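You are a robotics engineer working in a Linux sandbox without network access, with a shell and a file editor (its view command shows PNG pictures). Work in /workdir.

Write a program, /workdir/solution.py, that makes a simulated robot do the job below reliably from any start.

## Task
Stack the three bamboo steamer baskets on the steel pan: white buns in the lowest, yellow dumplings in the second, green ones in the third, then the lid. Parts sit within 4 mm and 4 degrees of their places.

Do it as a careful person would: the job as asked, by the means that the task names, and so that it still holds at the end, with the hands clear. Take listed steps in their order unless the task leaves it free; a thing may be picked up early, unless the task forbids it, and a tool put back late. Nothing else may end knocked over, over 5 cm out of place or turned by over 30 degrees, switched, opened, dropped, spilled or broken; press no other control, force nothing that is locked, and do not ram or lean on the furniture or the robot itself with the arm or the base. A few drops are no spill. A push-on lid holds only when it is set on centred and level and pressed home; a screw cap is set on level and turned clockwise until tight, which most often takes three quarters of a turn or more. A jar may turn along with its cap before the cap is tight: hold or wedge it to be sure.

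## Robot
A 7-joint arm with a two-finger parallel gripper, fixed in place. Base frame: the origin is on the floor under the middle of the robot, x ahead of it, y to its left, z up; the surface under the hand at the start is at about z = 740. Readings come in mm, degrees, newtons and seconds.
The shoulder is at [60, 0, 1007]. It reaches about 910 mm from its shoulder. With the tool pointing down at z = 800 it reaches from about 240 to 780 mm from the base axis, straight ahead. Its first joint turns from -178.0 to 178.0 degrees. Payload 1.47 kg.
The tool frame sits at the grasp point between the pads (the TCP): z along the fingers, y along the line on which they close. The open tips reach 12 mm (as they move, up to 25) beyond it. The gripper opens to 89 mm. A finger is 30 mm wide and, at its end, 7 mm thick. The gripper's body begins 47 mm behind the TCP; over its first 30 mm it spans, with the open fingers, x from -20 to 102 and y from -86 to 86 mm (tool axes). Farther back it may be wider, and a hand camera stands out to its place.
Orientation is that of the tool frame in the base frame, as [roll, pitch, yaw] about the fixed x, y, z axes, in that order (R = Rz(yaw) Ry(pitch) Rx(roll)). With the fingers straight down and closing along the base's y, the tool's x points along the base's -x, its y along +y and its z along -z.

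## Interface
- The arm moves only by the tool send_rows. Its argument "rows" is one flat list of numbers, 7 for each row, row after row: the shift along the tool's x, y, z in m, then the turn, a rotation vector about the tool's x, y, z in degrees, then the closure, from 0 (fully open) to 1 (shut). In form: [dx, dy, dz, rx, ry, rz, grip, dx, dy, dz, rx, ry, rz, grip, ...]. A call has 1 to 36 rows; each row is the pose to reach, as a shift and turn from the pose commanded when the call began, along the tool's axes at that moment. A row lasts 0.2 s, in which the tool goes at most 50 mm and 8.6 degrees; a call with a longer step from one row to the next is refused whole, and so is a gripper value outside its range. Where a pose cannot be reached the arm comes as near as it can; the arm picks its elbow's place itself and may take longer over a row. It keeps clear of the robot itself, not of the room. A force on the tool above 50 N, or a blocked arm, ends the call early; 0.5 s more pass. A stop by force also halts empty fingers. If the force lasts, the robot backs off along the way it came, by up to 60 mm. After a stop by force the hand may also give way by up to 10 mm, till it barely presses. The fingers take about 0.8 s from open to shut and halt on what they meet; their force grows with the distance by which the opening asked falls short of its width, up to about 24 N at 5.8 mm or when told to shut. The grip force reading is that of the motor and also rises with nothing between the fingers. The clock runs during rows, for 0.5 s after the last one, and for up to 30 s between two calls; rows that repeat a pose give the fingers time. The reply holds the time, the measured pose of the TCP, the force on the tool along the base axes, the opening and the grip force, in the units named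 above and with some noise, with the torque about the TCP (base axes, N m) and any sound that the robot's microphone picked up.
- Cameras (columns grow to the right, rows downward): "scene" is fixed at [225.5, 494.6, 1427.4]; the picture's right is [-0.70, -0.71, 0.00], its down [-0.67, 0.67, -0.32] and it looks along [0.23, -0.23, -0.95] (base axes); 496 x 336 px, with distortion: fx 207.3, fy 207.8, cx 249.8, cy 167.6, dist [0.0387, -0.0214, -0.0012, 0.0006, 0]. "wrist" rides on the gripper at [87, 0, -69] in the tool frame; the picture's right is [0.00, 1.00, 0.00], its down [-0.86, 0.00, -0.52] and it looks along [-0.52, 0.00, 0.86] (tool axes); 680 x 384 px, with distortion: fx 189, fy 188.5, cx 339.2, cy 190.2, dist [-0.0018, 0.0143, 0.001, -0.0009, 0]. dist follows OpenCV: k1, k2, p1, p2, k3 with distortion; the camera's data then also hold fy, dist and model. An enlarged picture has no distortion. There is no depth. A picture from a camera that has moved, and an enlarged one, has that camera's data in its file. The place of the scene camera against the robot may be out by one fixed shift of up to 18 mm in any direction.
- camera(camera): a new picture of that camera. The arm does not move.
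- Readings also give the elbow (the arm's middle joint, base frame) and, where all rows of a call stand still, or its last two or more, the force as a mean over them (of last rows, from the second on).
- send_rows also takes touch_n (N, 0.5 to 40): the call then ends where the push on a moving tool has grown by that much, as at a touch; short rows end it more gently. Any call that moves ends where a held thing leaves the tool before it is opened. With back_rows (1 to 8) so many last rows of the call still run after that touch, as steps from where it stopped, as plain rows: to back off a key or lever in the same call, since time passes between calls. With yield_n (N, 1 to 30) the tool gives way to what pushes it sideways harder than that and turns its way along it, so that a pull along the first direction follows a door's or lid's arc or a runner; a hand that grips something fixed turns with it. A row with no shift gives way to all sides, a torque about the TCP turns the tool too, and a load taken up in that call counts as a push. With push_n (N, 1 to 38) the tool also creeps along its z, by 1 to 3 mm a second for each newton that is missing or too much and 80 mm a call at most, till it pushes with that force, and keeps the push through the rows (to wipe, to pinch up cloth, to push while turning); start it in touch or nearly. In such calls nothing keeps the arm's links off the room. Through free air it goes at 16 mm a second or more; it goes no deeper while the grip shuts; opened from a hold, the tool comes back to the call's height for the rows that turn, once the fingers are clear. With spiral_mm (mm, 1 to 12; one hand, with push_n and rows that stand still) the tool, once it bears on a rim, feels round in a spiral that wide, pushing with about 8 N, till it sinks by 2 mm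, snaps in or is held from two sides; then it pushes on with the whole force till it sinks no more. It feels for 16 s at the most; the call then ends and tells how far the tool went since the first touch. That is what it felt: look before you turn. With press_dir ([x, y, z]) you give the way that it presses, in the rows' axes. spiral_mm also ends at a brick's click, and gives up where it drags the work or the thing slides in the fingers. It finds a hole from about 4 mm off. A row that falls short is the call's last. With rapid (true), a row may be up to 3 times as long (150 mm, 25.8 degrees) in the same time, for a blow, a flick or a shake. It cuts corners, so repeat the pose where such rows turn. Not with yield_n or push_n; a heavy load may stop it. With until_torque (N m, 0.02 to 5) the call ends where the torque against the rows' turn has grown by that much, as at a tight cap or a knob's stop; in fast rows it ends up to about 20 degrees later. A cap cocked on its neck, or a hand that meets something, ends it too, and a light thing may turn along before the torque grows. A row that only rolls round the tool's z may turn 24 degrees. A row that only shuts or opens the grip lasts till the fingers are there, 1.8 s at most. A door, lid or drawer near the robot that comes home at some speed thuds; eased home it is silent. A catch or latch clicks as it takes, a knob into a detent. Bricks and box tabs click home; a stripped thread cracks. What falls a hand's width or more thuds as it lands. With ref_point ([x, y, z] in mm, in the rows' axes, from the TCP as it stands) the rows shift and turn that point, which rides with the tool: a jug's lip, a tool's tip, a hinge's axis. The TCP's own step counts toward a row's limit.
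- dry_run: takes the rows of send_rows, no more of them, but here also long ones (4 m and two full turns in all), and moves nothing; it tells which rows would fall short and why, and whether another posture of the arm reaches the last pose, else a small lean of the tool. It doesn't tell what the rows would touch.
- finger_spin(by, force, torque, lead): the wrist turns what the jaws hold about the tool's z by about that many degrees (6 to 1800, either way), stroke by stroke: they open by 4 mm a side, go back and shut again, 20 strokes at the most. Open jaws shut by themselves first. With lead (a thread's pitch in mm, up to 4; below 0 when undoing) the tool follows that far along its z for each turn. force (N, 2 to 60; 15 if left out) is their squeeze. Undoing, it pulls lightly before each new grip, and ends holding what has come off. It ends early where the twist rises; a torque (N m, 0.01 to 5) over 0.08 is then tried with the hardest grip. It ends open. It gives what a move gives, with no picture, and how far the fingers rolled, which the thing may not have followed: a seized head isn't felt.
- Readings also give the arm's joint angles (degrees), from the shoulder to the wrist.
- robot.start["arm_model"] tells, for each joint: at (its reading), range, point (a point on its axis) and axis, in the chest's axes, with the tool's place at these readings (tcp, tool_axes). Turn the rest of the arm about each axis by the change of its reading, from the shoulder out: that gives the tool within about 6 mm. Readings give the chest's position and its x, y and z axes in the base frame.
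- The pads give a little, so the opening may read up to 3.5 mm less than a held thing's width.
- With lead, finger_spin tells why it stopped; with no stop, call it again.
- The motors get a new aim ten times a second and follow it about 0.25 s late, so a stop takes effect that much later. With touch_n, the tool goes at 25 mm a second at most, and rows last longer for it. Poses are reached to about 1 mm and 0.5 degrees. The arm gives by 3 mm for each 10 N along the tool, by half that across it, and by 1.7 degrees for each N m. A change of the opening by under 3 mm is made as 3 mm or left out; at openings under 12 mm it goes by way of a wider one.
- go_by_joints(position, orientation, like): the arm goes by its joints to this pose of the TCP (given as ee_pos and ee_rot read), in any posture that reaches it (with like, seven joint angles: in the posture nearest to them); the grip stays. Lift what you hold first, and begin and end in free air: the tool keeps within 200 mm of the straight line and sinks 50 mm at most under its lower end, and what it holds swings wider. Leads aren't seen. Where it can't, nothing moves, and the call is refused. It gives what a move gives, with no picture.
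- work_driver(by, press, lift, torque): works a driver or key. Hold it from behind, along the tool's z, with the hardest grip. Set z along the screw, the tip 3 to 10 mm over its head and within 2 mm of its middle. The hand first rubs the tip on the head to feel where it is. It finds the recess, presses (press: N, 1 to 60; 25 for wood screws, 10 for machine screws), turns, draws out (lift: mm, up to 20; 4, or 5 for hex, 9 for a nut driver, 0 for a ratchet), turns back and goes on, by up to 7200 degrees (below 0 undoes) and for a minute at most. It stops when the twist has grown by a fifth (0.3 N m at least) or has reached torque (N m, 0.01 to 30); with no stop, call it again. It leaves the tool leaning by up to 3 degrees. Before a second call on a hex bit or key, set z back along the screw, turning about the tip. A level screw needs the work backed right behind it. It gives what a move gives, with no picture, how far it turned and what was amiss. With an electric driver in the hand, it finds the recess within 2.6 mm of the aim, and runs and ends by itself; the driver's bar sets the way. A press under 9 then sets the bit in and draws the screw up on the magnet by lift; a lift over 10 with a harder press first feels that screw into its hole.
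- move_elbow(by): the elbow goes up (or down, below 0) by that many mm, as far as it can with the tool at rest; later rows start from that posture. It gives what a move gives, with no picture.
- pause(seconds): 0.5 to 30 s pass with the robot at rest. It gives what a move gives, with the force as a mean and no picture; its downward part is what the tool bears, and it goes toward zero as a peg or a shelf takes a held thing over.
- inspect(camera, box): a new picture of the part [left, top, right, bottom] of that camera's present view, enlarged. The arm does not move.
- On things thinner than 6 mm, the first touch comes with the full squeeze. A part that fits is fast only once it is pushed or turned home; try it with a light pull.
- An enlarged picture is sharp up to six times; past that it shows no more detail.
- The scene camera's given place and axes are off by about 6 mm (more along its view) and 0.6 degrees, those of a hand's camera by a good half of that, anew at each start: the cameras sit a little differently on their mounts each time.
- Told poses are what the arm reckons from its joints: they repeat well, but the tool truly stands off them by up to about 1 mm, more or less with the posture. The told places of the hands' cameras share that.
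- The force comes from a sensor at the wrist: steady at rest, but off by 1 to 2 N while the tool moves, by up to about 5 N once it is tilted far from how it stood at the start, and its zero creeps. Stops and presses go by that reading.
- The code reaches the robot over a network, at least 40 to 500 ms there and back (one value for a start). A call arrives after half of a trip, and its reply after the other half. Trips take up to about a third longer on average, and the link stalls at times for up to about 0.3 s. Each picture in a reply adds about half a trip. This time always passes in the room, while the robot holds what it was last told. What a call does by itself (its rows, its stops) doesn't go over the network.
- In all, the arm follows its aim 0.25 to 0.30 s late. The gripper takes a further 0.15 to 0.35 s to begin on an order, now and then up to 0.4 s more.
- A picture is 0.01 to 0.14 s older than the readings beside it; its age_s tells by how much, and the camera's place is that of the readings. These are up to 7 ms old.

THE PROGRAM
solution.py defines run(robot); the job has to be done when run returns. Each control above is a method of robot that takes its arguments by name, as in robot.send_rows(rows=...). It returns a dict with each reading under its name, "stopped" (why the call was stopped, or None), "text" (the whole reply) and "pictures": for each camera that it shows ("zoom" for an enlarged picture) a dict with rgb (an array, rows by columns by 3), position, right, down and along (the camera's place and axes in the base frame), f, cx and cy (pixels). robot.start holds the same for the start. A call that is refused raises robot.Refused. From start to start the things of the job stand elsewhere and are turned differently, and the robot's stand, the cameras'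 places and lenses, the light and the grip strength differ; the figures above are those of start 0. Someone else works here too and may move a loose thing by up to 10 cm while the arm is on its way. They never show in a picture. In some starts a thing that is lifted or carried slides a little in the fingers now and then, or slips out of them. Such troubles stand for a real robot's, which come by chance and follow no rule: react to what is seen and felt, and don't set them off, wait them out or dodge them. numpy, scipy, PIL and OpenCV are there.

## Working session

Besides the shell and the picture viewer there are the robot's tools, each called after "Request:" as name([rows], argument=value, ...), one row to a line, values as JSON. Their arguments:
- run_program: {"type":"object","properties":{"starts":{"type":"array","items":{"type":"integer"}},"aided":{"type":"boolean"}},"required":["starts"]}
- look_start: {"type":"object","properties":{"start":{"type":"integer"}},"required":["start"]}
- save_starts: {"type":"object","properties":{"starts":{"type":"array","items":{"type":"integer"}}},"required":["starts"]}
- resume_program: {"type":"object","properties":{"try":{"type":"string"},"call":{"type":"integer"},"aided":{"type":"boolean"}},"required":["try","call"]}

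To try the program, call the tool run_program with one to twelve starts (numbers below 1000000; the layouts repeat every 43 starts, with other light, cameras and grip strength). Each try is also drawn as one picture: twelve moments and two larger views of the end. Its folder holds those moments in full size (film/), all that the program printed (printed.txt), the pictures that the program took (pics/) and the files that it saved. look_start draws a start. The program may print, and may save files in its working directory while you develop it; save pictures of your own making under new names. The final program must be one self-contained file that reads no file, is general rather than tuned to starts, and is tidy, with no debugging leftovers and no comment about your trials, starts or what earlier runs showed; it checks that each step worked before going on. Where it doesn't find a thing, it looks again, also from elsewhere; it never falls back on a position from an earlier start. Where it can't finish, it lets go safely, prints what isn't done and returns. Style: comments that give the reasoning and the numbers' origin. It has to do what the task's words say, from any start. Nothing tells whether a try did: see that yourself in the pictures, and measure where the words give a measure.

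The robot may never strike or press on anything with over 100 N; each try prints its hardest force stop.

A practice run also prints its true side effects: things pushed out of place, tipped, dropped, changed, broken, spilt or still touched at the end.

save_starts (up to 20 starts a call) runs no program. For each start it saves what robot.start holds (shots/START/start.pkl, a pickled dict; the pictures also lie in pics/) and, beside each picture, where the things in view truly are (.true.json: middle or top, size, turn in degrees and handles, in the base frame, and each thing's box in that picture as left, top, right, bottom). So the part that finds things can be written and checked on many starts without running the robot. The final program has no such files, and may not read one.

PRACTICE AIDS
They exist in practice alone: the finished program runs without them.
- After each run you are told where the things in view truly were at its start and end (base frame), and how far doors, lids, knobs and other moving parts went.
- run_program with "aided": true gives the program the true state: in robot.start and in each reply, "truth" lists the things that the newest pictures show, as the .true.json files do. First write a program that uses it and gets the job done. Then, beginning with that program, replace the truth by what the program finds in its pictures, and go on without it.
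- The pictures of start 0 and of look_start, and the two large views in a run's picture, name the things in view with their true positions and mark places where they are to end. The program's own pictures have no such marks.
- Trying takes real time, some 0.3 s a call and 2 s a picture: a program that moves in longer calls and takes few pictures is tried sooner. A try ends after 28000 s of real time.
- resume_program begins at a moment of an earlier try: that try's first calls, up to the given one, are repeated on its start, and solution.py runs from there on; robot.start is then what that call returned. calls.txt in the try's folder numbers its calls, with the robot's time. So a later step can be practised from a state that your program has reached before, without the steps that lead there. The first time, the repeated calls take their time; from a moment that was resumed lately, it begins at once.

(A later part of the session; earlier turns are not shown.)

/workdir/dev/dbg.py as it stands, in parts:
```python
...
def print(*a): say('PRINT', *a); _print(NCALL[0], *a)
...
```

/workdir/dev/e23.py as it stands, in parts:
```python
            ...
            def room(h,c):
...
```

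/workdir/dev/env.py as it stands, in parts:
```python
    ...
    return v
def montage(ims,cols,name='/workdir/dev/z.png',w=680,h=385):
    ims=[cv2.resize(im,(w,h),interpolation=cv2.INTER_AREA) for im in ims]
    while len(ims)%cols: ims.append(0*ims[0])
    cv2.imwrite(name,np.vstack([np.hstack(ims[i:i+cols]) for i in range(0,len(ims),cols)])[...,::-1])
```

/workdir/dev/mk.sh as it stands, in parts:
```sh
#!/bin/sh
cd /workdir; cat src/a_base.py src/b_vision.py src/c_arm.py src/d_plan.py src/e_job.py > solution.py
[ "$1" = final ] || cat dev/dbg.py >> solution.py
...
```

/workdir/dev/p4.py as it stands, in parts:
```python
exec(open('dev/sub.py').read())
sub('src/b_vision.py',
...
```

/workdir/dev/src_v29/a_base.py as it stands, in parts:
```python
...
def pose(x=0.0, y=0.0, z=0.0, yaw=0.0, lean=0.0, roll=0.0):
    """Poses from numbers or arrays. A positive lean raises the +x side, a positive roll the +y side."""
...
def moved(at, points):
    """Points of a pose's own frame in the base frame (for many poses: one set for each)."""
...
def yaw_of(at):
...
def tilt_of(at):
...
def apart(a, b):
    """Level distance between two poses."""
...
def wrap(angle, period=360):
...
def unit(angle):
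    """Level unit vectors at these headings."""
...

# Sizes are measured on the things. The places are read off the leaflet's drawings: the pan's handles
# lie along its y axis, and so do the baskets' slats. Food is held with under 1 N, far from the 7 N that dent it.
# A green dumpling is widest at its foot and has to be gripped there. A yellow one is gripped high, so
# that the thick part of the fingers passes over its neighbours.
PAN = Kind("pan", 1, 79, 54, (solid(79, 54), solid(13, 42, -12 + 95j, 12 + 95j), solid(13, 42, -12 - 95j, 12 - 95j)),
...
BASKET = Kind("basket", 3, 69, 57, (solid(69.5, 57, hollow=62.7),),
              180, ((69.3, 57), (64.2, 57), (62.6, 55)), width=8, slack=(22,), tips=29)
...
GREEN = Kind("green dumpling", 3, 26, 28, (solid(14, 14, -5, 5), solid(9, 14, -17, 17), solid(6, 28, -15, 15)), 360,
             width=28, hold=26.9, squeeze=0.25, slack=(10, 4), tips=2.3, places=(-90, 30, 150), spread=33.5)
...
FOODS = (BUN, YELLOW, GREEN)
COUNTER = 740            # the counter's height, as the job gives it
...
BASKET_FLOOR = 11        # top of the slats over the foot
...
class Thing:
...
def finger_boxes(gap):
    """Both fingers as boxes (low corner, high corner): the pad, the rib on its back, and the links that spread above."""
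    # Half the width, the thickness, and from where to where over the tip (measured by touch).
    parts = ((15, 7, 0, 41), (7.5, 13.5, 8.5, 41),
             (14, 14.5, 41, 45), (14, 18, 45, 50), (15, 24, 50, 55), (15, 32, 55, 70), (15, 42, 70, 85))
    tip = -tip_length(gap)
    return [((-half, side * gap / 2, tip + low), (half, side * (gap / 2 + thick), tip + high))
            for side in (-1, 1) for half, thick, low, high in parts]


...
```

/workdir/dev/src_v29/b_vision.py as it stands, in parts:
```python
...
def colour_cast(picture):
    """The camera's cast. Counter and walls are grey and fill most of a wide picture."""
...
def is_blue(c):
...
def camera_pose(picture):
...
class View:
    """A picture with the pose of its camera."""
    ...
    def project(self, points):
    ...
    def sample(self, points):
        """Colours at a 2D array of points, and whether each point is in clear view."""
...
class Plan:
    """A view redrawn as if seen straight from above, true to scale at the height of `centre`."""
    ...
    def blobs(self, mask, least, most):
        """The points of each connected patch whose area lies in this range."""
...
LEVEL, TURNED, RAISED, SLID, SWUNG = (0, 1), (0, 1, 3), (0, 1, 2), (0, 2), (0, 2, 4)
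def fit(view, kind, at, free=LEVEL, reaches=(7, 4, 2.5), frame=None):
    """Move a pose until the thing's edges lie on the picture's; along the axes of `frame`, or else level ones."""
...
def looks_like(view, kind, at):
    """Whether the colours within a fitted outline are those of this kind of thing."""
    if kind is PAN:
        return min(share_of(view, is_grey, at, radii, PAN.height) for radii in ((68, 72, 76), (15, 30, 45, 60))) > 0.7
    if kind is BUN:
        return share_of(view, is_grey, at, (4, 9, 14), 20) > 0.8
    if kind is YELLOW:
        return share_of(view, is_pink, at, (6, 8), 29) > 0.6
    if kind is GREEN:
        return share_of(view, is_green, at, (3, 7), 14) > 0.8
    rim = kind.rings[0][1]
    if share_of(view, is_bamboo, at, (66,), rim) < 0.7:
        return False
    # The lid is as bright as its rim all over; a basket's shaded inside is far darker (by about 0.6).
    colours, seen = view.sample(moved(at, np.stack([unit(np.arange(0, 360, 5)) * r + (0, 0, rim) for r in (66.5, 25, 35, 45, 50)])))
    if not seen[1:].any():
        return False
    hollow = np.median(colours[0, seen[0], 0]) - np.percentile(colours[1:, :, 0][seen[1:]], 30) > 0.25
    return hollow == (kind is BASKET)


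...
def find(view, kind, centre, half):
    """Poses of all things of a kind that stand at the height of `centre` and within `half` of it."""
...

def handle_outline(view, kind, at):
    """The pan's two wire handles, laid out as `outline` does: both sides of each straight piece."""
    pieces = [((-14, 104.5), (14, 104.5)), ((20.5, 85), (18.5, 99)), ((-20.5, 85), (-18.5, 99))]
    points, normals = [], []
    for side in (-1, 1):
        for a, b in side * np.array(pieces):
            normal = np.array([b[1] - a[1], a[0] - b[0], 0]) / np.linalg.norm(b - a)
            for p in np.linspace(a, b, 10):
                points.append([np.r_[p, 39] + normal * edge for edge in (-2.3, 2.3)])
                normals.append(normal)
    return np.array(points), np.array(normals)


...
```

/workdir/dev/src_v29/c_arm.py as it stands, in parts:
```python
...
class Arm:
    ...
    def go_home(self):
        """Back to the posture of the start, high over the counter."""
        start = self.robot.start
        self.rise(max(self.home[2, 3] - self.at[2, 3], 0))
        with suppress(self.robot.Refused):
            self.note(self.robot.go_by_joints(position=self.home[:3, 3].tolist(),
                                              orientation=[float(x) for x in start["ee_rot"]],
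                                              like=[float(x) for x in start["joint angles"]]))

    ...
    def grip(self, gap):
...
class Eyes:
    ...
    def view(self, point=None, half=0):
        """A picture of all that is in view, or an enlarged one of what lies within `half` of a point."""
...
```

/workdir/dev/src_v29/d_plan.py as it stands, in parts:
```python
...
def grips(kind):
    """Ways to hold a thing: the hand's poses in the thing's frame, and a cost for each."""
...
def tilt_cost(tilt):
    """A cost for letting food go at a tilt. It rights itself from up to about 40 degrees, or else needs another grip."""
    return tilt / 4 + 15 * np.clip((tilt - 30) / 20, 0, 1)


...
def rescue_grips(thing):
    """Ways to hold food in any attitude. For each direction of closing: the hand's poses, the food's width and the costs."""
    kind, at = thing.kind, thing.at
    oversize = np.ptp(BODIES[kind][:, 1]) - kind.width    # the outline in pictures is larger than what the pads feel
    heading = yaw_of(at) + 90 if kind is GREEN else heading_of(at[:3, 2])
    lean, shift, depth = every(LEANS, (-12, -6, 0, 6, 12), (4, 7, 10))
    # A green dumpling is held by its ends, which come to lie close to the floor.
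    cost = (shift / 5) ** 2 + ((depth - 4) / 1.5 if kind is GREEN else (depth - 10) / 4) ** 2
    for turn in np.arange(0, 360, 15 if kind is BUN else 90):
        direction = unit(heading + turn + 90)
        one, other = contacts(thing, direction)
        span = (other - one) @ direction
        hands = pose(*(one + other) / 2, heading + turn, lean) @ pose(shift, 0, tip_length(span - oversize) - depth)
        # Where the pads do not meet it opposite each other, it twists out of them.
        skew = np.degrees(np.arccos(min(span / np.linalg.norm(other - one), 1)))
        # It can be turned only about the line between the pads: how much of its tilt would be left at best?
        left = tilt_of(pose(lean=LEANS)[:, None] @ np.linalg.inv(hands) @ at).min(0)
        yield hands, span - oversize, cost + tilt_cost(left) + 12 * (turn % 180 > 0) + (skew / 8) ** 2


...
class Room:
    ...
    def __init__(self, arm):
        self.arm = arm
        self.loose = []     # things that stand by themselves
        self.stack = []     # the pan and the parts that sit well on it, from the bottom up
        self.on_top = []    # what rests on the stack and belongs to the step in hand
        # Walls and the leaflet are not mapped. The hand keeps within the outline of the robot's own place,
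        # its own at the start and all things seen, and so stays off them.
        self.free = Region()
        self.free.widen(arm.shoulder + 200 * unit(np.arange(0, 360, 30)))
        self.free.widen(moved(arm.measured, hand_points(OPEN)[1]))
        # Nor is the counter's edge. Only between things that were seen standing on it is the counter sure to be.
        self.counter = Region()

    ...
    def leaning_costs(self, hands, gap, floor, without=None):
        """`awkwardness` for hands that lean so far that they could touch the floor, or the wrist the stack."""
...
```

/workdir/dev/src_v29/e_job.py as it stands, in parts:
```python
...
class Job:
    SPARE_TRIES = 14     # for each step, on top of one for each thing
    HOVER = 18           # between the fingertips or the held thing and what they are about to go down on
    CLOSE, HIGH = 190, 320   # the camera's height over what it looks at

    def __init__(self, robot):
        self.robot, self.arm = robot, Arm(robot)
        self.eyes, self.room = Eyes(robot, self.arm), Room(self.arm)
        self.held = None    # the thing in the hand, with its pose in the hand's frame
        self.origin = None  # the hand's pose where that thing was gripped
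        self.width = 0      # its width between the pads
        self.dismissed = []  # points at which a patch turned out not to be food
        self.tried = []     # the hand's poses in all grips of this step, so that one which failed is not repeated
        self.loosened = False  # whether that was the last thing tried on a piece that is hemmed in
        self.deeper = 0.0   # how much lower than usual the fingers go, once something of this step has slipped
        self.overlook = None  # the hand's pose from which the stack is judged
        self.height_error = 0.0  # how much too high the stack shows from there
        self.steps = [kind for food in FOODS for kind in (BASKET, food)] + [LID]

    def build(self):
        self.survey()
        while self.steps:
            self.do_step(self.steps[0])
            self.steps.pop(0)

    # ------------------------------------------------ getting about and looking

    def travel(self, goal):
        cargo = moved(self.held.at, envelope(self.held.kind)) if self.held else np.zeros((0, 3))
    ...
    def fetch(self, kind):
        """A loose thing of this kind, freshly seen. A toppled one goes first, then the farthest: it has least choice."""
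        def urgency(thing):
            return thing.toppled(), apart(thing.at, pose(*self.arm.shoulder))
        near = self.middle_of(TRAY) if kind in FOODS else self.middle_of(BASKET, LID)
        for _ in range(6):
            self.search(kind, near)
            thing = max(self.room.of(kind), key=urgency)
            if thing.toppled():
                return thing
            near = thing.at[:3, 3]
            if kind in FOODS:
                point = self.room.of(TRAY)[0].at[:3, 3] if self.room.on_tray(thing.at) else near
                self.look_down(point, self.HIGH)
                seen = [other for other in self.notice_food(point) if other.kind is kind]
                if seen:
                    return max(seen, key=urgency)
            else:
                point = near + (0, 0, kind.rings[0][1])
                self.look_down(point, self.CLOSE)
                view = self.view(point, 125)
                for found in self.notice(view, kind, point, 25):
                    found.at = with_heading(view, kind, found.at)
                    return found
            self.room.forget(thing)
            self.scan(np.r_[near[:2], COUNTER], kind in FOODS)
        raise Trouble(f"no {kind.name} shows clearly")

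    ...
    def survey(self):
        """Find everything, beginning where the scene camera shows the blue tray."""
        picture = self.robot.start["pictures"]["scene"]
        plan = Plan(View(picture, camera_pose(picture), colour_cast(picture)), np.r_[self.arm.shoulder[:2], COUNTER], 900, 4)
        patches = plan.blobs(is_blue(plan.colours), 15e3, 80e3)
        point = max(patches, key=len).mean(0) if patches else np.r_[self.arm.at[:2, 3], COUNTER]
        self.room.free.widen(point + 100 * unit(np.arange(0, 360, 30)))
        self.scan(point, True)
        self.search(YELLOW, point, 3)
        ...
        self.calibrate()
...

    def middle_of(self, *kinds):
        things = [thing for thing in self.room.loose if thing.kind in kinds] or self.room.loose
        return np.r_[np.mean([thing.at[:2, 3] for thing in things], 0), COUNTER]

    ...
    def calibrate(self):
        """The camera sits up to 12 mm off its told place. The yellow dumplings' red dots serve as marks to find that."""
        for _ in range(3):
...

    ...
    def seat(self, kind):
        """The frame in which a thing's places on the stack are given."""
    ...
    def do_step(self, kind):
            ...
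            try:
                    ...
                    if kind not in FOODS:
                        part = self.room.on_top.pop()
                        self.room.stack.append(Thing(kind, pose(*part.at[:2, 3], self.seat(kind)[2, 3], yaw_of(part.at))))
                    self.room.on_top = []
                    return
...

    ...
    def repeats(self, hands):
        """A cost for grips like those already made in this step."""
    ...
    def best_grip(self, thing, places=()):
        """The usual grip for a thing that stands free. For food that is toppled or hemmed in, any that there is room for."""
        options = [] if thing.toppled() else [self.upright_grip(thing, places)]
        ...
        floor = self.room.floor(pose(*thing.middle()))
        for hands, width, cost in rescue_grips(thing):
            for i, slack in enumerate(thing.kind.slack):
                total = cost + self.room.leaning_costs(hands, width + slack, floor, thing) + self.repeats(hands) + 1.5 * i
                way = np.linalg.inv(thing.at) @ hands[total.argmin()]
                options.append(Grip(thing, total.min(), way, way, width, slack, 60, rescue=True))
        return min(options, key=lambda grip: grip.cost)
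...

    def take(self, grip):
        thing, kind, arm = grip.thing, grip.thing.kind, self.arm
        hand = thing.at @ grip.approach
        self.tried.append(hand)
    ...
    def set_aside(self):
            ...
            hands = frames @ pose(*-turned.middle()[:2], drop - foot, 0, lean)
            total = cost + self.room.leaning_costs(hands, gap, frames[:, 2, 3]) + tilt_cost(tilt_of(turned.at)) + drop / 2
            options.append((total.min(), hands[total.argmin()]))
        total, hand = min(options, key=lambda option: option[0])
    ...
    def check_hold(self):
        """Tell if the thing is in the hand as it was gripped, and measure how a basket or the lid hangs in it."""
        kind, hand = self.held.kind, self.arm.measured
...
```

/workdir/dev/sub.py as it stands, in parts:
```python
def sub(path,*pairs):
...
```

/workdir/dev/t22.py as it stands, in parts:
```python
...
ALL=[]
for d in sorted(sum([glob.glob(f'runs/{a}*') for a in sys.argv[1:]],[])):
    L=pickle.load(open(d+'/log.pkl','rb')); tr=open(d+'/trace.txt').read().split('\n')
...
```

```bash
cd /workdir && cat dev/sub.py && python3 - <<'E'
exec(open('dev/sub.py').read())
sub('src/a_base.py',
('''    """Both fingers as boxes (low corner, high corner): the pad, the rib on its back, and the links that spread above."""''',
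 '''    """Both fingers as boxes (low corner, high corner): the pad, the rib on its back and the links above."""'''),
('''# Sizes are measured on the things. The places are read off the leaflet's drawings: the pan's handles
# lie along its y axis, and so do the baskets' slats. Food is held with under 1 N, far from the 7 N that dent it.
# A green dumpling is widest at its foot and has to be gripped there. A yellow one is gripped high, so
# that the thick part of the fingers passes over its neighbours.''',
 '''# Sizes are measured on the things. The places are read off the leaflet's drawings: the pan's handles lie along
# its y axis, and so do the baskets' slats. Food is held with about 1 N, far from the 7 N that dent it.
# A green dumpling is widest at its foot and has to be gripped there. A yellow one is gripped high, so
# that the thick part of the fingers passes over its neighbours.'''),
)
sub('src/b_vision.py',
('''    colours, seen = view.sample(moved(at, np.stack([unit(np.arange(0, 360, 5)) * r + (0, 0, rim) for r in (66.5, 25, 35, 45, 50)])))
''','''    rings = np.stack([unit(np.arange(0, 360, 5)) * r + (0, 0, rim) for r in (66.5, 25, 35, 45, 50)])
    colours, seen = view.sample(moved(at, rings))
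'''),
('''def handle_outline(view, kind, at):''','''def handle_outline():'''),
('''handle_outline(view, kind, at)''','''handle_outline()'''),
)
sub('src/c_arm.py',
('''"""Back to the posture of the start, high over the counter."""''','''"""Back to the first posture, high over the counter."""'''),
)
sub('src/d_plan.py',
('''    """A cost for letting food go at a tilt. It rights itself from up to about 40 degrees, or else needs another grip."""''',
 '''    """A cost for letting food go at a tilt. It rights itself from about 40 degrees; more needs another grip."""'''),
('''    """Ways to hold food in any attitude. For each direction of closing: the hand's poses, the food's width and the costs."""''',
 '''    """Ways to hold food in any attitude. For each line of closing: the hand's poses, the food's width, the costs."""'''),
('''        # Walls and the leaflet are not mapped. The hand keeps within the outline of the robot's own place,
        # its own at the start and all things seen, and so stays off them.''',
 '''        # Walls and the leaflet are not mapped. The hand stays off them by keeping within the outline of
        # the robot's base, its own first place and all things seen.'''),
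)
sub('src/e_job.py',
('''    SPARE_TRIES = 14     # for each step, on top of one for each thing
    HOVER = 18           # between the fingertips or the held thing and what they are about to go down on
    CLOSE, HIGH = 190, 320   # the camera's height over what it looks at
''','''    """Carries out the steps in order, checking each one in pictures before the next."""

    SPARE_TRIES = 14          # for each step, on top of one for each thing
    HOVER = 18                # between the fingertips or the held thing and what they are about to go down on
    CLOSE, HIGH = 190, 320    # the camera's height over what it looks at
'''),
('''        self.held = None    # the thing in the hand, with its pose in the hand's frame
        self.origin = None  # the hand's pose where that thing was gripped
        self.width = 0      # its width between the pads
        self.dismissed = []  # points at which a patch turned out not to be food
        self.tried = []     # the hand's poses in all grips of this step, so that one which failed is not repeated
        self.loosened = False  # whether that was the last thing tried on a piece that is hemmed in
        self.deeper = 0.0   # how much lower than usual the fingers go, once something of this step has slipped
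        self.overlook = None  # the hand's pose from which the stack is judged
        self.height_error = 0.0  # how much too high the stack shows from there
''','''        self.held = None           # the thing in the hand, with its pose in the hand's frame
        self.origin = None         # the hand's pose where that thing was gripped
        self.width = 0             # its width between the pads
        self.dismissed = []        # points at which a patch turned out not to be food
        self.tried = []            # the hand's poses in this step's grips, so that a failed one is not repeated
        self.loosened = False      # whether a hemmed-in piece was last dealt with by dragging, not by a grip
        self.deeper = 0.0          # how much lower than usual the fingers go, once something of this step has slipped
        self.overlook = None       # the hand's pose from which the stack is judged
        self.height_error = 0.0    # how much too high the stack shows from there
'''),
('''    def build(self):
        self.survey()
        while self.steps:
''','''    def build(self):
        try:
            self.survey()
        except Again as why:
            print(f"Looking round: {why}; trying again")
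            self.arm.go_home()
            self.survey()
        while self.steps:
'''),
('''        """A loose thing of this kind, freshly seen. A toppled one goes first, then the farthest: it has least choice."""''',
 '''        """A loose thing of this kind, freshly seen: a toppled one, or else the farthest, which allows fewest grips."""'''),
('''        plan = Plan(View(picture, camera_pose(picture), colour_cast(picture)), np.r_[self.arm.shoulder[:2], COUNTER], 900, 4)
        patches = plan.blobs(is_blue(plan.colours), 15e3, 80e3)
        point = max(patches, key=len).mean(0) if patches else np.r_[self.arm.at[:2, 3], COUNTER]
''','''        view = View(picture, camera_pose(picture), colour_cast(picture))
        plan = Plan(view, np.r_[self.arm.shoulder[:2], COUNTER], 900, 4)
        blue = plan.blobs(is_blue(plan.colours), 15e3, 80e3)
        point = max(blue, key=len).mean(0) if blue else np.r_[self.arm.at[:2, 3], COUNTER]
'''),
('''        things = [thing for thing in self.room.loose if thing.kind in kinds] or self.room.loose
''','''        """The point of the counter amid the loose things of these kinds, or amid all things if there is none."""
        things = [thing for thing in self.room.loose if thing.kind in kinds] or self.room.loose + self.room.stack
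'''),
('''        """The camera sits up to 12 mm off its told place. The yellow dumplings' red dots serve as marks to find that."""''',
 '''        """The camera sits up to 12 mm off its told place. The yellow dumplings' red dots are the marks to find it."""'''),
('''                        part = self.room.on_top.pop()
                        self.room.stack.append(Thing(kind, pose(*part.at[:2, 3], self.seat(kind)[2, 3], yaw_of(part.at))))
''','''                        at = self.room.on_top[0].at
                        self.room.stack.append(Thing(kind, pose(*at[:2, 3], self.seat(kind)[2, 3], yaw_of(at))))
'''),
('''        """The usual grip for a thing that stands free. For food that is toppled or hemmed in, any that there is room for."""''',
 '''        """The usual grip for a thing that stands free; for toppled or hemmed-in food, any that there is room for."""'''),
('''        for hands, width, cost in rescue_grips(thing):
            for i, slack in enumerate(thing.kind.slack):
                total = cost + self.room.leaning_costs(hands, width + slack, floor, thing) + self.repeats(hands) + 1.5 * i
''','''        for hands, width, cost in rescue_grips(thing):
            cost = cost + self.repeats(hands)
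            for i, slack in enumerate(thing.kind.slack):
                total = cost + self.room.leaning_costs(hands, width + slack, floor, thing) + 1.5 * i
'''),
('''            total = cost + self.room.leaning_costs(hands, gap, frames[:, 2, 3]) + tilt_cost(tilt_of(turned.at)) + drop / 2
''','''            total = (cost + self.room.leaning_costs(hands, gap, frames[:, 2, 3])
                     + tilt_cost(tilt_of(turned.at)) + drop / 2)
'''),
('''        """Tell if the thing is in the hand as it was gripped, and measure how a basket or the lid hangs in it."""''',
 '''        """Tell if the thing shows in the hand as it was gripped, and measure how a basket or the lid hangs in it."""'''),
('''    def take(self, grip):
''','''    def take(self, grip):
        """Go down on a thing and close on it."""
'''),
)
# one file's end and the next one's head: exactly two blank lines
import re
for f in ('a_base','b_vision','c_arm','d_plan','e_job'):
    s=open(f'src/{f}.py').read().strip('\n')+'\n'
    open(f'src/{f}.py','w').write(('' if f=='a_base' else '\n\n')+s)
E
sh dev/mk.sh final; awk 'length>120 {print FILENAME": "FNR": "length}' src/*.py; grep -n -i -E "start|trial|run " solution.py | head -30
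```

```text
def sub(path,*pairs):
    s=open(path).read()
    for a,b in pairs:
        assert s.count(a)==1,(path,a,s.count(a))
        s=s.replace(a,b)
    open(path,'w').write(s)
1791 solution.py
379:        """Centres round which the edges run along circles of these radii, the best first."""
621:    def miss(trial):
622:        own, normals = outline(view, GREEN, trial)
623:        offsets, _, seen = edge_offsets(view, moved(trial, own), normals @ trial[:3, :3].T, 2.5)
655:        # The weave's squares give the axes; its broad stripes, which run at 45 degrees, tell x from y.
662:            trial = pose(*at[:3, 3], yaw)
663:            _, strength, seen = edge_offsets(view, moved(trial, own), normals @ trial[:3, :3].T, 0.8)
695:        start = robot.start
698:        self.shoulder = start["chest position"] + np.dot(start["arm_model"]["point"][0], start["chest axes"])
699:        self.note(start)
739:        start = self.robot.start
743:                                              orientation=[float(x) for x in start["ee_rot"]],
744:                                              like=[float(x) for x in start["joint angles"]]))
815:        # The opening cannot be changed by less than 3 mm, so each narrower try starts from wide open again.
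837:        self.robot, self.arm, self.lens = robot, arm, robot.start["pictures"]["wrist"]
1351:        picture = self.robot.start["pictures"]["scene"]
1510:                # Until the tries run short, a margin is kept for the camera's error and for what goes on a basket.
```

Request:
run_program(starts=[100,101,102,103,104,105,106,107,108,109])

```text
start 100: the program ran to its end; ended at 767 s after 371 calls; force stops 0; side effects: none; picture: runs/067_start100/film.png
truly, at the start (base frame, mm): steel steamer pan middle [560.0, 454.0, 767.0], turned -7.0 degrees; bamboo basket middle [575.0, 174.0, 768.0], turned -45.0 degrees; pork bun middle [386.0, 679.0, 759.0], turned -63.0 degrees; pork bun middle [461.0, 580.0, 759.0], turned -51.0 degrees; pork bun middle [389.0, 604.0, 759.0], turned -39.0 degrees; bamboo basket middle [698.0, 323.0, 768.0], turned -20.0 degrees; open dumpling middle [322.0, 630.0, 760.0], turned -63.0 degrees; open dumpling middle [397.0, 532.0, 760.0], turned -51.0 degrees; open dumpling middle [269.0, 593.0, 760.0], turned -39.0 degrees; open dumpling middle [330.0, 559.0, 760.0], turned -27.0 degrees; bamboo basket middle [736.0, 94.0, 768.0], turned 125.0 degrees; crescent dumpling middle [332.0, 491.0, 758.0], turned -63.0 degrees; crescent dumpling middle [226.0, 536.0, 758.0], turned -51.0 degrees; crescent dumpling middle [274.0, 465.0, 758.0], turned -39.0 degrees; woven steamer lid middle [404.0, 334.0, 766.0], turned 133.0 degrees; blue dim sum tray middle [340.0, 566.0, 746.0], turned -53.0 degrees
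truly, at the end (base frame, mm): steel steamer pan middle [560.0, 454.0, 767.0], turned -7.0 degrees; bamboo basket middle [559.0, 455.0, 912.0], turned -7.0 degrees; bamboo basket middle [561.0, 454.0, 814.0], turned -7.0 degrees; bamboo basket middle [559.0, 455.0, 863.0], turned 173.0 degrees; woven steamer lid middle [560.0, 455.0, 959.0], turned 172.0 degrees; dim sum leaflet middle [733.0, 624.0, 873.0], turned -50.0 degrees; blue dim sum tray middle [340.0, 566.0, 746.0], turned -53.0 degrees
lid: stopped in row 7: the held thing left the tool; the commanded pose is now the measured one; trying again
Putting it back: it is not in the fingers
Done: the steamer is stacked and closed.

start 101: the program ran to its end; ended at 702 s after 332 calls; force stops 0; side effects: none; picture: runs/067_start101/film.png
truly, at the start (base frame, mm): steel steamer pan middle [595.0, 419.0, 767.0], turned -7.0 degrees; bamboo basket middle [588.0, 164.0, 768.0], turned -45.0 degrees; pork bun middle [362.0, 663.0, 759.0], turned -46.0 degrees; pork bun middle [462.0, 590.0, 759.0], turned -34.0 degrees; pork bun middle [387.0, 592.0, 759.0], turned -22.0 degrees; bamboo basket middle [733.0, 288.0, 768.0], turned -20.0 degrees; open dumpling middle [315.0, 599.0, 760.0], turned -46.0 degrees; open dumpling middle [415.0, 526.0, 760.0], turned -34.0 degrees; open dumpling middle [275.0, 547.0, 760.0], turned -22.0 degrees; open dumpling middle [343.0, 532.0, 760.0], turned -10.0 degrees; bamboo basket middle [809.0, 158.0, 768.0], turned -3.0 degrees; crescent dumpling middle [364.0, 468.0, 758.0], turned -46.0 degrees; crescent dumpling middle [250.0, 480.0, 758.0], turned -34.0 degrees; crescent dumpling middle [316.0, 427.0, 758.0], turned -22.0 degrees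; woven steamer lid middle [430.0, 318.0, 766.0], turned 132.0 degrees; blue dim sum tray middle [350.0, 542.0, 746.0], turned -36.0 degrees
truly, at the end (base frame, mm): steel steamer pan middle [595.0, 419.0, 767.0], turned -7.0 degrees; bamboo basket middle [595.0, 420.0, 912.0], turned -6.0 degrees; bamboo basket middle [595.0, 419.0, 863.0], turned -7.0 degrees; bamboo basket middle [595.0, 419.0, 814.0], turned -6.0 degrees; woven steamer lid middle [596.0, 420.0, 959.0], turned 172.0 degrees; dim sum leaflet middle [812.0, 547.0, 873.0], turned -40.0 degrees; blue dim sum tray middle [350.0, 542.0, 746.0], turned -36.0 degrees
Done: the steamer is stacked and closed.

start 102: the program ran to its end; ended at 770 s after 385 calls; force stops 0; side effects: none; picture: runs/067_start102/film.png
truly, at the start (base frame, mm): steel steamer pan middle [525.0, 489.0, 767.0], turned -7.0 degrees; bamboo basket middle [523.0, 224.0, 768.0], turned -37.0 degrees; pork bun middle [293.0, 750.0, 759.0], turned -42.0 degrees; pork bun middle [399.0, 685.0, 759.0], turned -30.0 degrees; pork bun middle [323.0, 680.0, 759.0], turned -18.0 degrees; bamboo basket middle [678.0, 363.0, 768.0], turned -32.0 degrees; open dumpling middle [251.0, 681.0, 760.0], turned -42.0 degrees; open dumpling middle [357.0, 616.0, 760.0], turned -30.0 degrees; open dumpling middle [215.0, 627.0, 760.0], turned -18.0 degrees; open dumpling middle [285.0, 617.0, 760.0], turned -6.0 degrees; bamboo basket middle [755.0, 172.0, 768.0], turned 115.0 degrees; crescent dumpling middle [311.0, 555.0, 758.0], turned -42.0 degrees; crescent dumpling middle [195.0, 558.0, 758.0], turned -30.0 degrees; crescent dumpling middle [266.0, 510.0, 758.0], turned -18.0 degrees; woven steamer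 lid middle [382.0, 365.0, 766.0], turned 137.0 degrees; red gift box right front ear middle [-11.0, 720.0, 741.0], turned to -0.0 degrees (shut 90.0, open 0.0)
truly, at the end (base frame, mm): steel steamer pan middle [525.0, 489.0, 767.0], turned -7.0 degrees; bamboo basket middle [524.0, 490.0, 912.0], turned -7.0 degrees; bamboo basket middle [525.0, 488.0, 814.0], turned -6.0 degrees; bamboo basket middle [525.0, 488.0, 863.0], turned 174.0 degrees; woven steamer lid middle [524.0, 490.0, 959.0], turned 171.0 degrees; dim sum leaflet middle [744.0, 614.0, 873.0], turned -43.0 degrees; blue dim sum tray middle [291.0, 628.0, 746.0], turned -32.0 degrees
truly, parts that move: red gift box right front ear turns from 90 (shut) to 0 (open) degrees: -0 at the start, -0 to -0 on the way, -0 at the end
Done: the steamer is stacked and closed.

start 103: the program ran to its end; ended at 813 s after 380 calls; force stops 0; side effects: none; picture: runs/067_start103/film.png
truly, at the start (base frame, mm): steel steamer pan middle [454.0, 348.0, 767.0], turned -7.0 degrees; bamboo basket middle [467.0, 74.0, 768.0], turned -32.0 degrees; pork bun middle [251.0, 596.0, 759.0], turned -41.0 degrees; pork bun middle [358.0, 532.0, 759.0], turned -29.0 degrees; pork bun middle [283.0, 527.0, 759.0], turned -17.0 degrees; bamboo basket middle [605.0, 232.0, 768.0], turned -26.0 degrees; open dumpling middle [210.0, 527.0, 760.0], turned -41.0 degrees; open dumpling middle [317.0, 464.0, 760.0], turned -29.0 degrees; open dumpling middle [176.0, 472.0, 760.0], turned -17.0 degrees; open dumpling middle [245.0, 463.0, 760.0], turned -5.0 degrees; bamboo basket middle [713.0, 70.0, 768.0], turned -37.0 degrees; crescent dumpling middle [272.0, 402.0, 758.0], turned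 -41.0 degrees; crescent dumpling middle [157.0, 403.0, 758.0], turned -29.0 degrees; crescent dumpling middle [228.0, 356.0, 758.0], turned -17.0 degrees; woven steamer lid middle [331.0, 220.0, 766.0], turned 134.0 degrees; red gift box right inner wall middle [25.0, 591.0, 741.0], turned to 0.0 degrees (shut 90.0, open 0.0)
truly, at the end (base frame, mm): steel steamer pan middle [454.0, 348.0, 767.0], turned -7.0 degrees; bamboo basket middle [455.0, 348.0, 912.0], turned -6.0 degrees; bamboo basket middle [455.0, 348.0, 863.0], turned -7.0 degrees; bamboo basket middle [454.0, 349.0, 814.0], turned -7.0 degrees; woven steamer lid middle [455.0, 349.0, 959.0], turned 172.0 degrees; blue dim sum tray middle [251.0, 474.0, 746.0], turned -31.0 degrees; dim sum leaflet middle [652.0, 500.0, 873.0], turned -43.0 degrees
truly, parts that move: red gift box right inner wall turns from 90 (shut) to 0 (open) degrees: 0 at the start, 0 to 0 on the way, 0 at the end
Done: the steamer is stacked and closed.

start 104: the program ran to its end; ended at 810 s after 396 calls; force stops 0; side effects: none; picture: runs/067_start104/film.png
truly, at the start (base frame, mm): steel steamer pan middle [595.0, 419.0, 767.0], turned -7.0 degrees; bamboo basket middle [584.0, 164.0, 768.0], turned -45.0 degrees; pork bun middle [417.0, 639.0, 759.0], turned -67.0 degrees; pork bun middle [485.0, 535.0, 759.0], turned -55.0 degrees; pork bun middle [415.0, 563.0, 759.0], turned -43.0 degrees; bamboo basket middle [733.0, 288.0, 768.0], turned -20.0 degrees; open dumpling middle [350.0, 595.0, 760.0], turned -67.0 degrees; open dumpling middle [418.0, 491.0, 760.0], turned -55.0 degrees; open dumpling middle [294.0, 561.0, 760.0], turned -43.0 degrees; open dumpling middle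 [353.0, 523.0, 760.0], turned -31.0 degrees; bamboo basket middle [847.0, 128.0, 768.0], turned 29.0 degrees; crescent dumpling middle [350.0, 455.0, 758.0], turned -67.0 degrees; crescent dumpling middle [247.0, 507.0, 758.0], turned -55.0 degrees; crescent dumpling middle [290.0, 434.0, 758.0], turned -43.0 degrees; woven steamer lid middle [460.0, 290.0, 766.0], turned 134.0 degrees
truly, at the end (base frame, mm): steel steamer pan middle [595.0, 419.0, 767.0], turned -7.0 degrees; bamboo basket middle [595.0, 419.0, 912.0], turned -8.0 degrees; bamboo basket middle [595.0, 418.0, 863.0], turned -8.0 degrees; bamboo basket middle [594.0, 418.0, 814.0], turned -8.0 degrees; woven steamer lid middle [597.0, 420.0, 959.0], turned 173.0 degrees; dim sum leaflet middle [783.0, 561.0, 873.0], turned -47.0 degrees; blue dim sum tray middle [363.0, 529.0, 746.0], turned -57.0 degrees
Done: the steamer is stacked and closed.

start 105: the program ran to its end; ended at 854 s after 385 calls; force stops 0; side effects: none; picture: runs/067_start105/film.png
truly, at the start (base frame, mm): steel steamer pan middle [454.0, 419.0, 767.0], turned -7.0 degrees; bamboo basket middle [442.0, 164.0, 768.0], turned -39.0 degrees; pork bun middle [227.0, 675.0, 759.0], turned -39.0 degrees; pork bun middle [336.0, 616.0, 759.0], turned -27.0 degrees; pork bun middle [261.0, 608.0, 759.0], turned -15.0 degrees; bamboo basket middle [582.0, 282.0, 768.0], turned -25.0 degrees; open dumpling middle [189.0, 605.0, 760.0], turned -39.0 degrees; open dumpling middle [298.0, 546.0, 760.0], turned -27.0 degrees; open dumpling middle [156.0, 549.0, 760.0], turned -15.0 degrees; open dumpling middle [225.0, 543.0, 760.0], turned -3.0 degrees; bamboo basket middle [606.0, 40.0,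 768.0], turned 29.0 degrees; crescent dumpling middle [255.0, 482.0, 758.0], turned -39.0 degrees; crescent dumpling middle [139.0, 479.0, 758.0], turned -27.0 degrees; crescent dumpling middle [212.0, 435.0, 758.0], turned -15.0 degrees; woven steamer lid middle [308.0, 310.0, 766.0], turned 138.0 degrees
truly, at the end (base frame, mm): steel steamer pan middle [454.0, 419.0, 767.0], turned -7.0 degrees; bamboo basket middle [453.0, 420.0, 912.0], turned -8.0 degrees; bamboo basket middle [453.0, 420.0, 814.0], turned -7.0 degrees; bamboo basket middle [453.0, 419.0, 863.0], turned -8.0 degrees; woven steamer lid middle [454.0, 420.0, 959.0], turned 173.0 degrees; dim sum leaflet middle [618.0, 616.0, 873.0], turned -45.0 degrees; blue dim sum tray middle [231.0, 553.0, 746.0], turned -29.0 degrees
Done: the steamer is stacked and closed.

start 106: the program ran to its end; ended at 767 s after 384 calls; force stops 0; side effects: none; picture: runs/067_start106/film.png
truly, at the start (base frame, mm): steel steamer pan middle [454.0, 489.0, 767.0], turned -7.0 degrees; bamboo basket middle [459.0, 235.0, 768.0], turned -43.0 degrees; pork bun middle [278.0, 734.0, 759.0], turned -70.0 degrees; pork bun middle [341.0, 627.0, 759.0], turned -58.0 degrees; pork bun middle [272.0, 659.0, 759.0], turned -46.0 degrees; bamboo basket middle [589.0, 363.0, 768.0], turned -33.0 degrees; open dumpling middle [209.0, 694.0, 760.0], turned -70.0 degrees; open dumpling middle [271.0, 587.0, 760.0], turned -58.0 degrees; open dumpling middle [152.0, 663.0, 760.0], turned -46.0 degrees; open dumpling middle [208.0, 622.0, 760.0], turned -34.0 degrees; bamboo basket middle [617.0, 147.0, 768.0], turned -43.0 degrees; crescent dumpling middle [202.0, 555.0, 758.0], turned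 -70.0 degrees; crescent dumpling middle [102.0, 612.0, 758.0], turned -58.0 degrees; crescent dumpling middle [141.0, 536.0, 758.0], turned -46.0 degrees; woven steamer lid middle [330.0, 356.0, 766.0], turned 141.0 degrees; blue dim sum tray middle [219.0, 628.0, 746.0], turned -60.0 degrees
truly, at the end (base frame, mm): steel steamer pan middle [454.0, 489.0, 767.0], turned -7.0 degrees; bamboo basket middle [454.0, 490.0, 912.0], turned -8.0 degrees; bamboo basket middle [453.0, 489.0, 814.0], turned -7.0 degrees; bamboo basket middle [454.0, 490.0, 863.0], turned -8.0 degrees; woven steamer lid middle [455.0, 490.0, 959.0], turned 172.0 degrees; dim sum leaflet middle [643.0, 644.0, 873.0], turned -49.0 degrees; blue dim sum tray middle [219.0, 628.0, 746.0], turned -60.0 degrees
Done: the steamer is stacked and closed.

start 107: the program ran to its end; ended at 770 s after 343 calls; force stops 0; side effects: none; picture: runs/067_start107/film.png
truly, at the start (base frame, mm): steel steamer pan middle [419.0, 525.0, 767.0], turned -7.0 degrees; bamboo basket middle [423.0, 243.0, 768.0], turned -42.0 degrees; pork bun middle [183.0, 777.0, 759.0], turned -39.0 degrees; pork bun middle [291.0, 716.0, 759.0], turned -27.0 degrees; pork bun middle [216.0, 709.0, 759.0], turned -15.0 degrees; bamboo basket middle [558.0, 387.0, 768.0], turned -27.0 degrees; open dumpling middle [144.0, 707.0, 760.0], turned -39.0 degrees; open dumpling middle [252.0, 646.0, 760.0], turned -27.0 degrees; open dumpling middle [111.0, 651.0, 760.0], turned -15.0 degrees; open dumpling middle [180.0, 644.0, 760.0], turned -3.0 degrees; bamboo basket middle [582.0, 144.0, 768.0], turned -140.0 degrees; crescent dumpling middle [209.0, 583.0, 758.0], turned -39.0 degrees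; crescent dumpling middle [94.0, 581.0, 758.0], turned -27.0 degrees; crescent dumpling middle [166.0, 536.0, 758.0], turned -15.0 degrees; woven steamer lid middle [311.0, 357.0, 766.0], turned 133.0 degrees; blue dim sum tray middle [186.0, 655.0, 746.0], turned -29.0 degrees
truly, at the end (base frame, mm): woven steamer lid middle [419.0, 526.0, 959.0], turned 172.0 degrees; dim sum leaflet middle [613.0, 669.0, 873.0], turned -45.0 degrees; blue dim sum tray middle [186.0, 655.0, 746.0], turned -29.0 degrees
yellow dumpling: it is no longer where it was; trying again
Done: the steamer is stacked and closed.

start 108: the program ran to its end; ended at 728 s after 361 calls; force stops 0; side effects: none; picture: runs/067_start108/film.png
truly, at the start (base frame, mm): steel steamer pan middle [383.0, 489.0, 767.0], turned -7.0 degrees; bamboo basket middle [372.0, 239.0, 768.0], turned -46.0 degrees; pork bun middle [148.0, 737.0, 759.0], turned -45.0 degrees; pork bun middle [250.0, 666.0, 759.0], turned -33.0 degrees; pork bun middle [174.0, 666.0, 759.0], turned -21.0 degrees; bamboo basket middle [521.0, 358.0, 768.0], turned -20.0 degrees; open dumpling middle [102.0, 672.0, 760.0], turned -45.0 degrees; open dumpling middle [204.0, 600.0, 760.0], turned -33.0 degrees; open dumpling middle [63.0, 620.0, 760.0], turned -21.0 degrees; open dumpling middle [132.0, 606.0, 760.0], turned -9.0 degrees; bamboo basket middle [509.0, 129.0, 768.0], turned 6.0 degrees; crescent dumpling middle [154.0, 542.0, 758.0], turned -45.0 degrees; crescent dumpling middle [39.0, 552.0, 758.0], turned -33.0 degrees; crescent dumpling middle [106.0, 500.0, 758.0], turned -21.0 degrees; woven steamer lid middle [243.0, 376.0, 766.0], turned 133.0 degrees; blue dim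 sum tray middle [139.0, 616.0, 746.0], turned -35.0 degrees
truly, at the end (base frame, mm): steel steamer pan middle [383.0, 489.0, 767.0], turned -7.0 degrees; woven steamer lid middle [382.0, 490.0, 959.0], turned 172.0 degrees; dim sum leaflet middle [553.0, 666.0, 873.0], turned -44.0 degrees; blue dim sum tray middle [139.0, 616.0, 746.0], turned -35.0 degrees
green dumpling: it is no longer where it was; trying again
lid: it is no longer where it was; trying again
Done: the steamer is stacked and closed.

start 109: the program ran to its end; ended at 687 s after 353 calls; force stops 0; side effects: none; picture: runs/067_start109/film.png
truly, at the start (base frame, mm): steel steamer pan middle [454.0, 348.0, 767.0], turned -7.0 degrees; bamboo basket middle [457.0, 84.0, 768.0], turned -47.0 degrees; pork bun middle [234.0, 548.0, 759.0], turned -47.0 degrees; pork bun middle [334.0, 474.0, 759.0], turned -35.0 degrees; pork bun middle [258.0, 476.0, 759.0], turned -23.0 degrees; bamboo basket middle [592.0, 217.0, 768.0], turned -20.0 degrees; open dumpling middle [186.0, 484.0, 760.0], turned -47.0 degrees; open dumpling middle [286.0, 410.0, 760.0], turned -35.0 degrees; open dumpling middle [146.0, 433.0, 760.0], turned -23.0 degrees; open dumpling middle [214.0, 417.0, 760.0], turned -11.0 degrees; bamboo basket middle [631.0, -28.0, 768.0], turned 17.0 degrees; crescent dumpling middle [235.0, 353.0, 758.0], turned -47.0 degrees; crescent dumpling middle [120.0, 366.0, 758.0], turned -35.0 degrees; crescent dumpling middle [186.0, 312.0, 758.0], turned -23.0 degrees; woven steamer lid middle [337.0, 206.0, 766.0], turned 133.0 degrees
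truly, at the end (base frame, mm): steel steamer pan middle [454.0, 348.0, 767.0], turned -7.0 degrees; bamboo basket middle [454.0, 347.0, 912.0], turned -8.0 degrees; bamboo basket middle [454.0, 347.0, 814.0], turned -7.0 degrees; bamboo basket middle [454.0, 347.0, 863.0], turned 172.0 degrees; woven steamer lid middle [453.0, 349.0, 959.0], turned 173.0 degrees; dim sum leaflet middle [618.0, 527.0, 873.0], turned -47.0 degrees; blue dim sum tray middle [221.0, 427.0, 746.0], turned -37.0 degrees
lid: it is no longer where it was; trying again
Done: the steamer is stacked and closed.
```

```bash
cd /workdir && cp -r src dev/src_v30 && cp solution.py dev/final_v30.py && ls runs/067_start100 && ls runs/067_start100/pics | head -20 && ls runs/067_start100/pics | wc -l && head -12 runs/067_start100/calls.txt | cut -c1-200 && cat runs/067_start100/pics/$(ls runs/067_start100/pics | grep json | sed -n 20p)
```

```text
calls.txt
film
film.png
pics
printed.txt
solution.py
000_scene.json
000_scene.png
000_wrist.json
000_wrist.png
002_wrist.json
002_wrist.png
003_zoom.json
003_zoom.png
004_zoom.json
004_zoom.png
006_zoom.json
006_zoom.png
007_zoom.json
007_zoom.png
011_zoom.json
011_zoom.png
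014_zoom.json
014_zoom.png
017_zoom.json
017_zoom.png
214
1 3.9 s send_rows
2 4.1 s camera
3 4.8 s inspect
4 5.5 s inspect
5 6.2 s inspect
6 6.6 s inspect
7 11.0 s send_rows
8 14.6 s send_rows
9 14.9 s inspect
10 20.0 s send_rows
11 20.2 s inspect
12 25.4 s send_rows
{"position": [227.4, 556.9, 960.1], "right": [-0.0998, 0.995, 0.0001], "down": [0.8527, 0.0855, 0.5155], "along": [0.5129, 0.0515, -0.8569], "f": 352.8, "cx": 310.3, "cy": 276.8, "age_s": 0.033}
```

```bash
cd /workdir && cat > dev/fin.py <<'E'
# the last look into each filled basket of an unaided try: montage, and the food's places measured against the rim in that picture
import sys,glob,json,numpy as np,cv2
from PIL import Image
exec(open('dev/final_v30.py').read())
np.set_printoptions(precision=1,suppress=True,linewidth=200)
def load(j):
    p=json.load(open(j)); p={k:np.array(v) if isinstance(v,list) else v for k,v in p.items()}; p['rgb']=np.array(Image.open(j[:-5]+'.png').convert('RGB')); return p
rows=[]
for d in sorted(sum([glob.glob(f'runs/{a}*') for a in sys.argv[1:]],[])):
    js=sorted(glob.glob(d+'/pics/*_zoom.json')); last=json.load(open(js[-1])); cast=colour_cast(load(sorted(glob.glob(d+'/pics/*_wrist.json'))[1]))
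    js=[j for j in js if abs(json.load(open(j))['position'][2]-last['position'][2])<4 and np.dot(json.load(open(j))['along'],last['along'])>0.99 and np.linalg.norm(np.subtract(json.load(open(j))['position'],last['position']))<120]
    row=[];s=d[5:]
    for level,kind in enumerate(FOODS):
        z=786+49*level; best=None
        for j in js[::-1]:
            p=load(j); v=View(p,camera_pose(p),cast)
            ray=np.linalg.inv(np.eye(3))@(p['along']+p['right']*(p['rgb'].shape[1]/2-p['cx'])/p['f']+p['down']*(p['rgb'].shape[0]/2-p['cy'])/p['f'])
            c=p['position']+ray*(z+57-p['position'][2])/ray[2]
            for dz in (0,4,-4,8,-8):
                b=find(v,BASKET,np.r_[c[:2],z+dz],60)
                if b: break
            if not b: continue
            b=fit(v,BASKET,b[0],RAISED,(4,2.5))
            if abs(b[2,3]-z)>15: continue
            f=[a for a in find(v,kind,b[:3,3]+(0,0,BASKET_FLOOR),45) if apart(a,b)<55]
            if f: best=(j,p,b,f); break
        if best is None: s+=' | %s none'%kind.name; row.append(np.zeros((200,200,3),np.uint8)); continue
        j,p,b,f=best; s+=' | call %s n=%d'%(j.split('/')[-1][:3],len(f))
        for a in f:
            e=min(((apart(a,pose(*b[:3,3],-7)@pose(*kind.spread*unit(q))),q) for q in kind.places)); s+=' %.1f'%e[0]
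            if kind is GREEN: s+='/%.0fdeg'%wrap(yaw_of(a)+7-e[1]-90)
        im=Plan(View(p,camera_pose(p),cast),b[:3,3]+(0,0,35),85,170/199); w=im.points; uv=View(p,camera_pose(p),cast).project(w).astype(np.float32)
        t=cv2.remap(p['rgb'],uv,None,cv2.INTER_LINEAR)[::-1][:200,:200].copy(); cv2.putText(t,d.split('start')[1],(2,14),0,0.5,(255,0,255),1); row.append(t)
    print(s); rows.append(np.hstack(row))
if len(rows)%2: rows.append(0*rows[0])
Image.fromarray(np.vstack([np.hstack(rows[i:i+2]) for i in range(0,len(rows),2)])).save('dev/z.png')
E
python3 dev/fin.py 067
```

```text
067_start100 | call 186 n=3 1.3 1.0 1.1 | call 299 n=4 0.8 2.3 1.0 0.9 | call 401 n=3 1.7/1deg 0.9/1deg 1.4/0deg
067_start101 | call 156 n=3 1.5 1.5 1.8 | call 274 n=4 0.8 1.1 0.4 1.1 | call 363 n=3 1.6/-0deg 1.3/0deg 1.0/1deg
067_start102 | call 193 n=3 1.4 0.6 0.9 | call 323 n=4 1.4 1.1 0.5 1.6 | call 419 n=3 1.3/1deg 1.1/1deg 1.1/0deg
067_start103 | call 195 n=3 0.4 1.4 0.7 | call 325 n=4 0.9 1.3 0.8 0.5 | call 414 n=3 1.2/-0deg 0.8/0deg 1.0/0deg
067_start104 | call 227 n=3 1.3 1.2 1.0 | call 342 n=4 1.6 1.4 1.5 1.4 | call 431 n=3 0.9/-0deg 1.5/0deg 1.3/-0deg
067_start105 | call 200 n=3 1.6 1.4 1.2 | call 330 n=4 1.7 1.3 1.2 1.6 | call 419 n=3 1.1/1deg 0.9/0deg 1.4/1deg
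067_start106 | call 208 n=3 1.1 1.8 2.0 | call 329 n=4 0.9 0.2 0.6 1.0 | call 418 n=3 1.9/0deg 2.1/1deg 1.0/0deg
067_start107 | call 162 n=3 1.2 0.6 1.1 | call 287 n=4 0.8 1.2 0.5 1.4 | call 376 n=3 0.9/-1deg 0.9/-0deg 1.5/1deg
067_start108 | call 177 n=3 1.4 1.3 0.7 | call 291 n=4 1.5 0.9 1.3 1.1 | call 395 n=3 1.1/1deg 0.6/1deg 1.3/1deg
067_start109 | call 171 n=3 1.1 1.1 0.7 | call 286 n=4 1.9 1.3 1.5 1.8 | call 383 n=3 0.9/1deg 2.3/0deg 2.0/0deg
```

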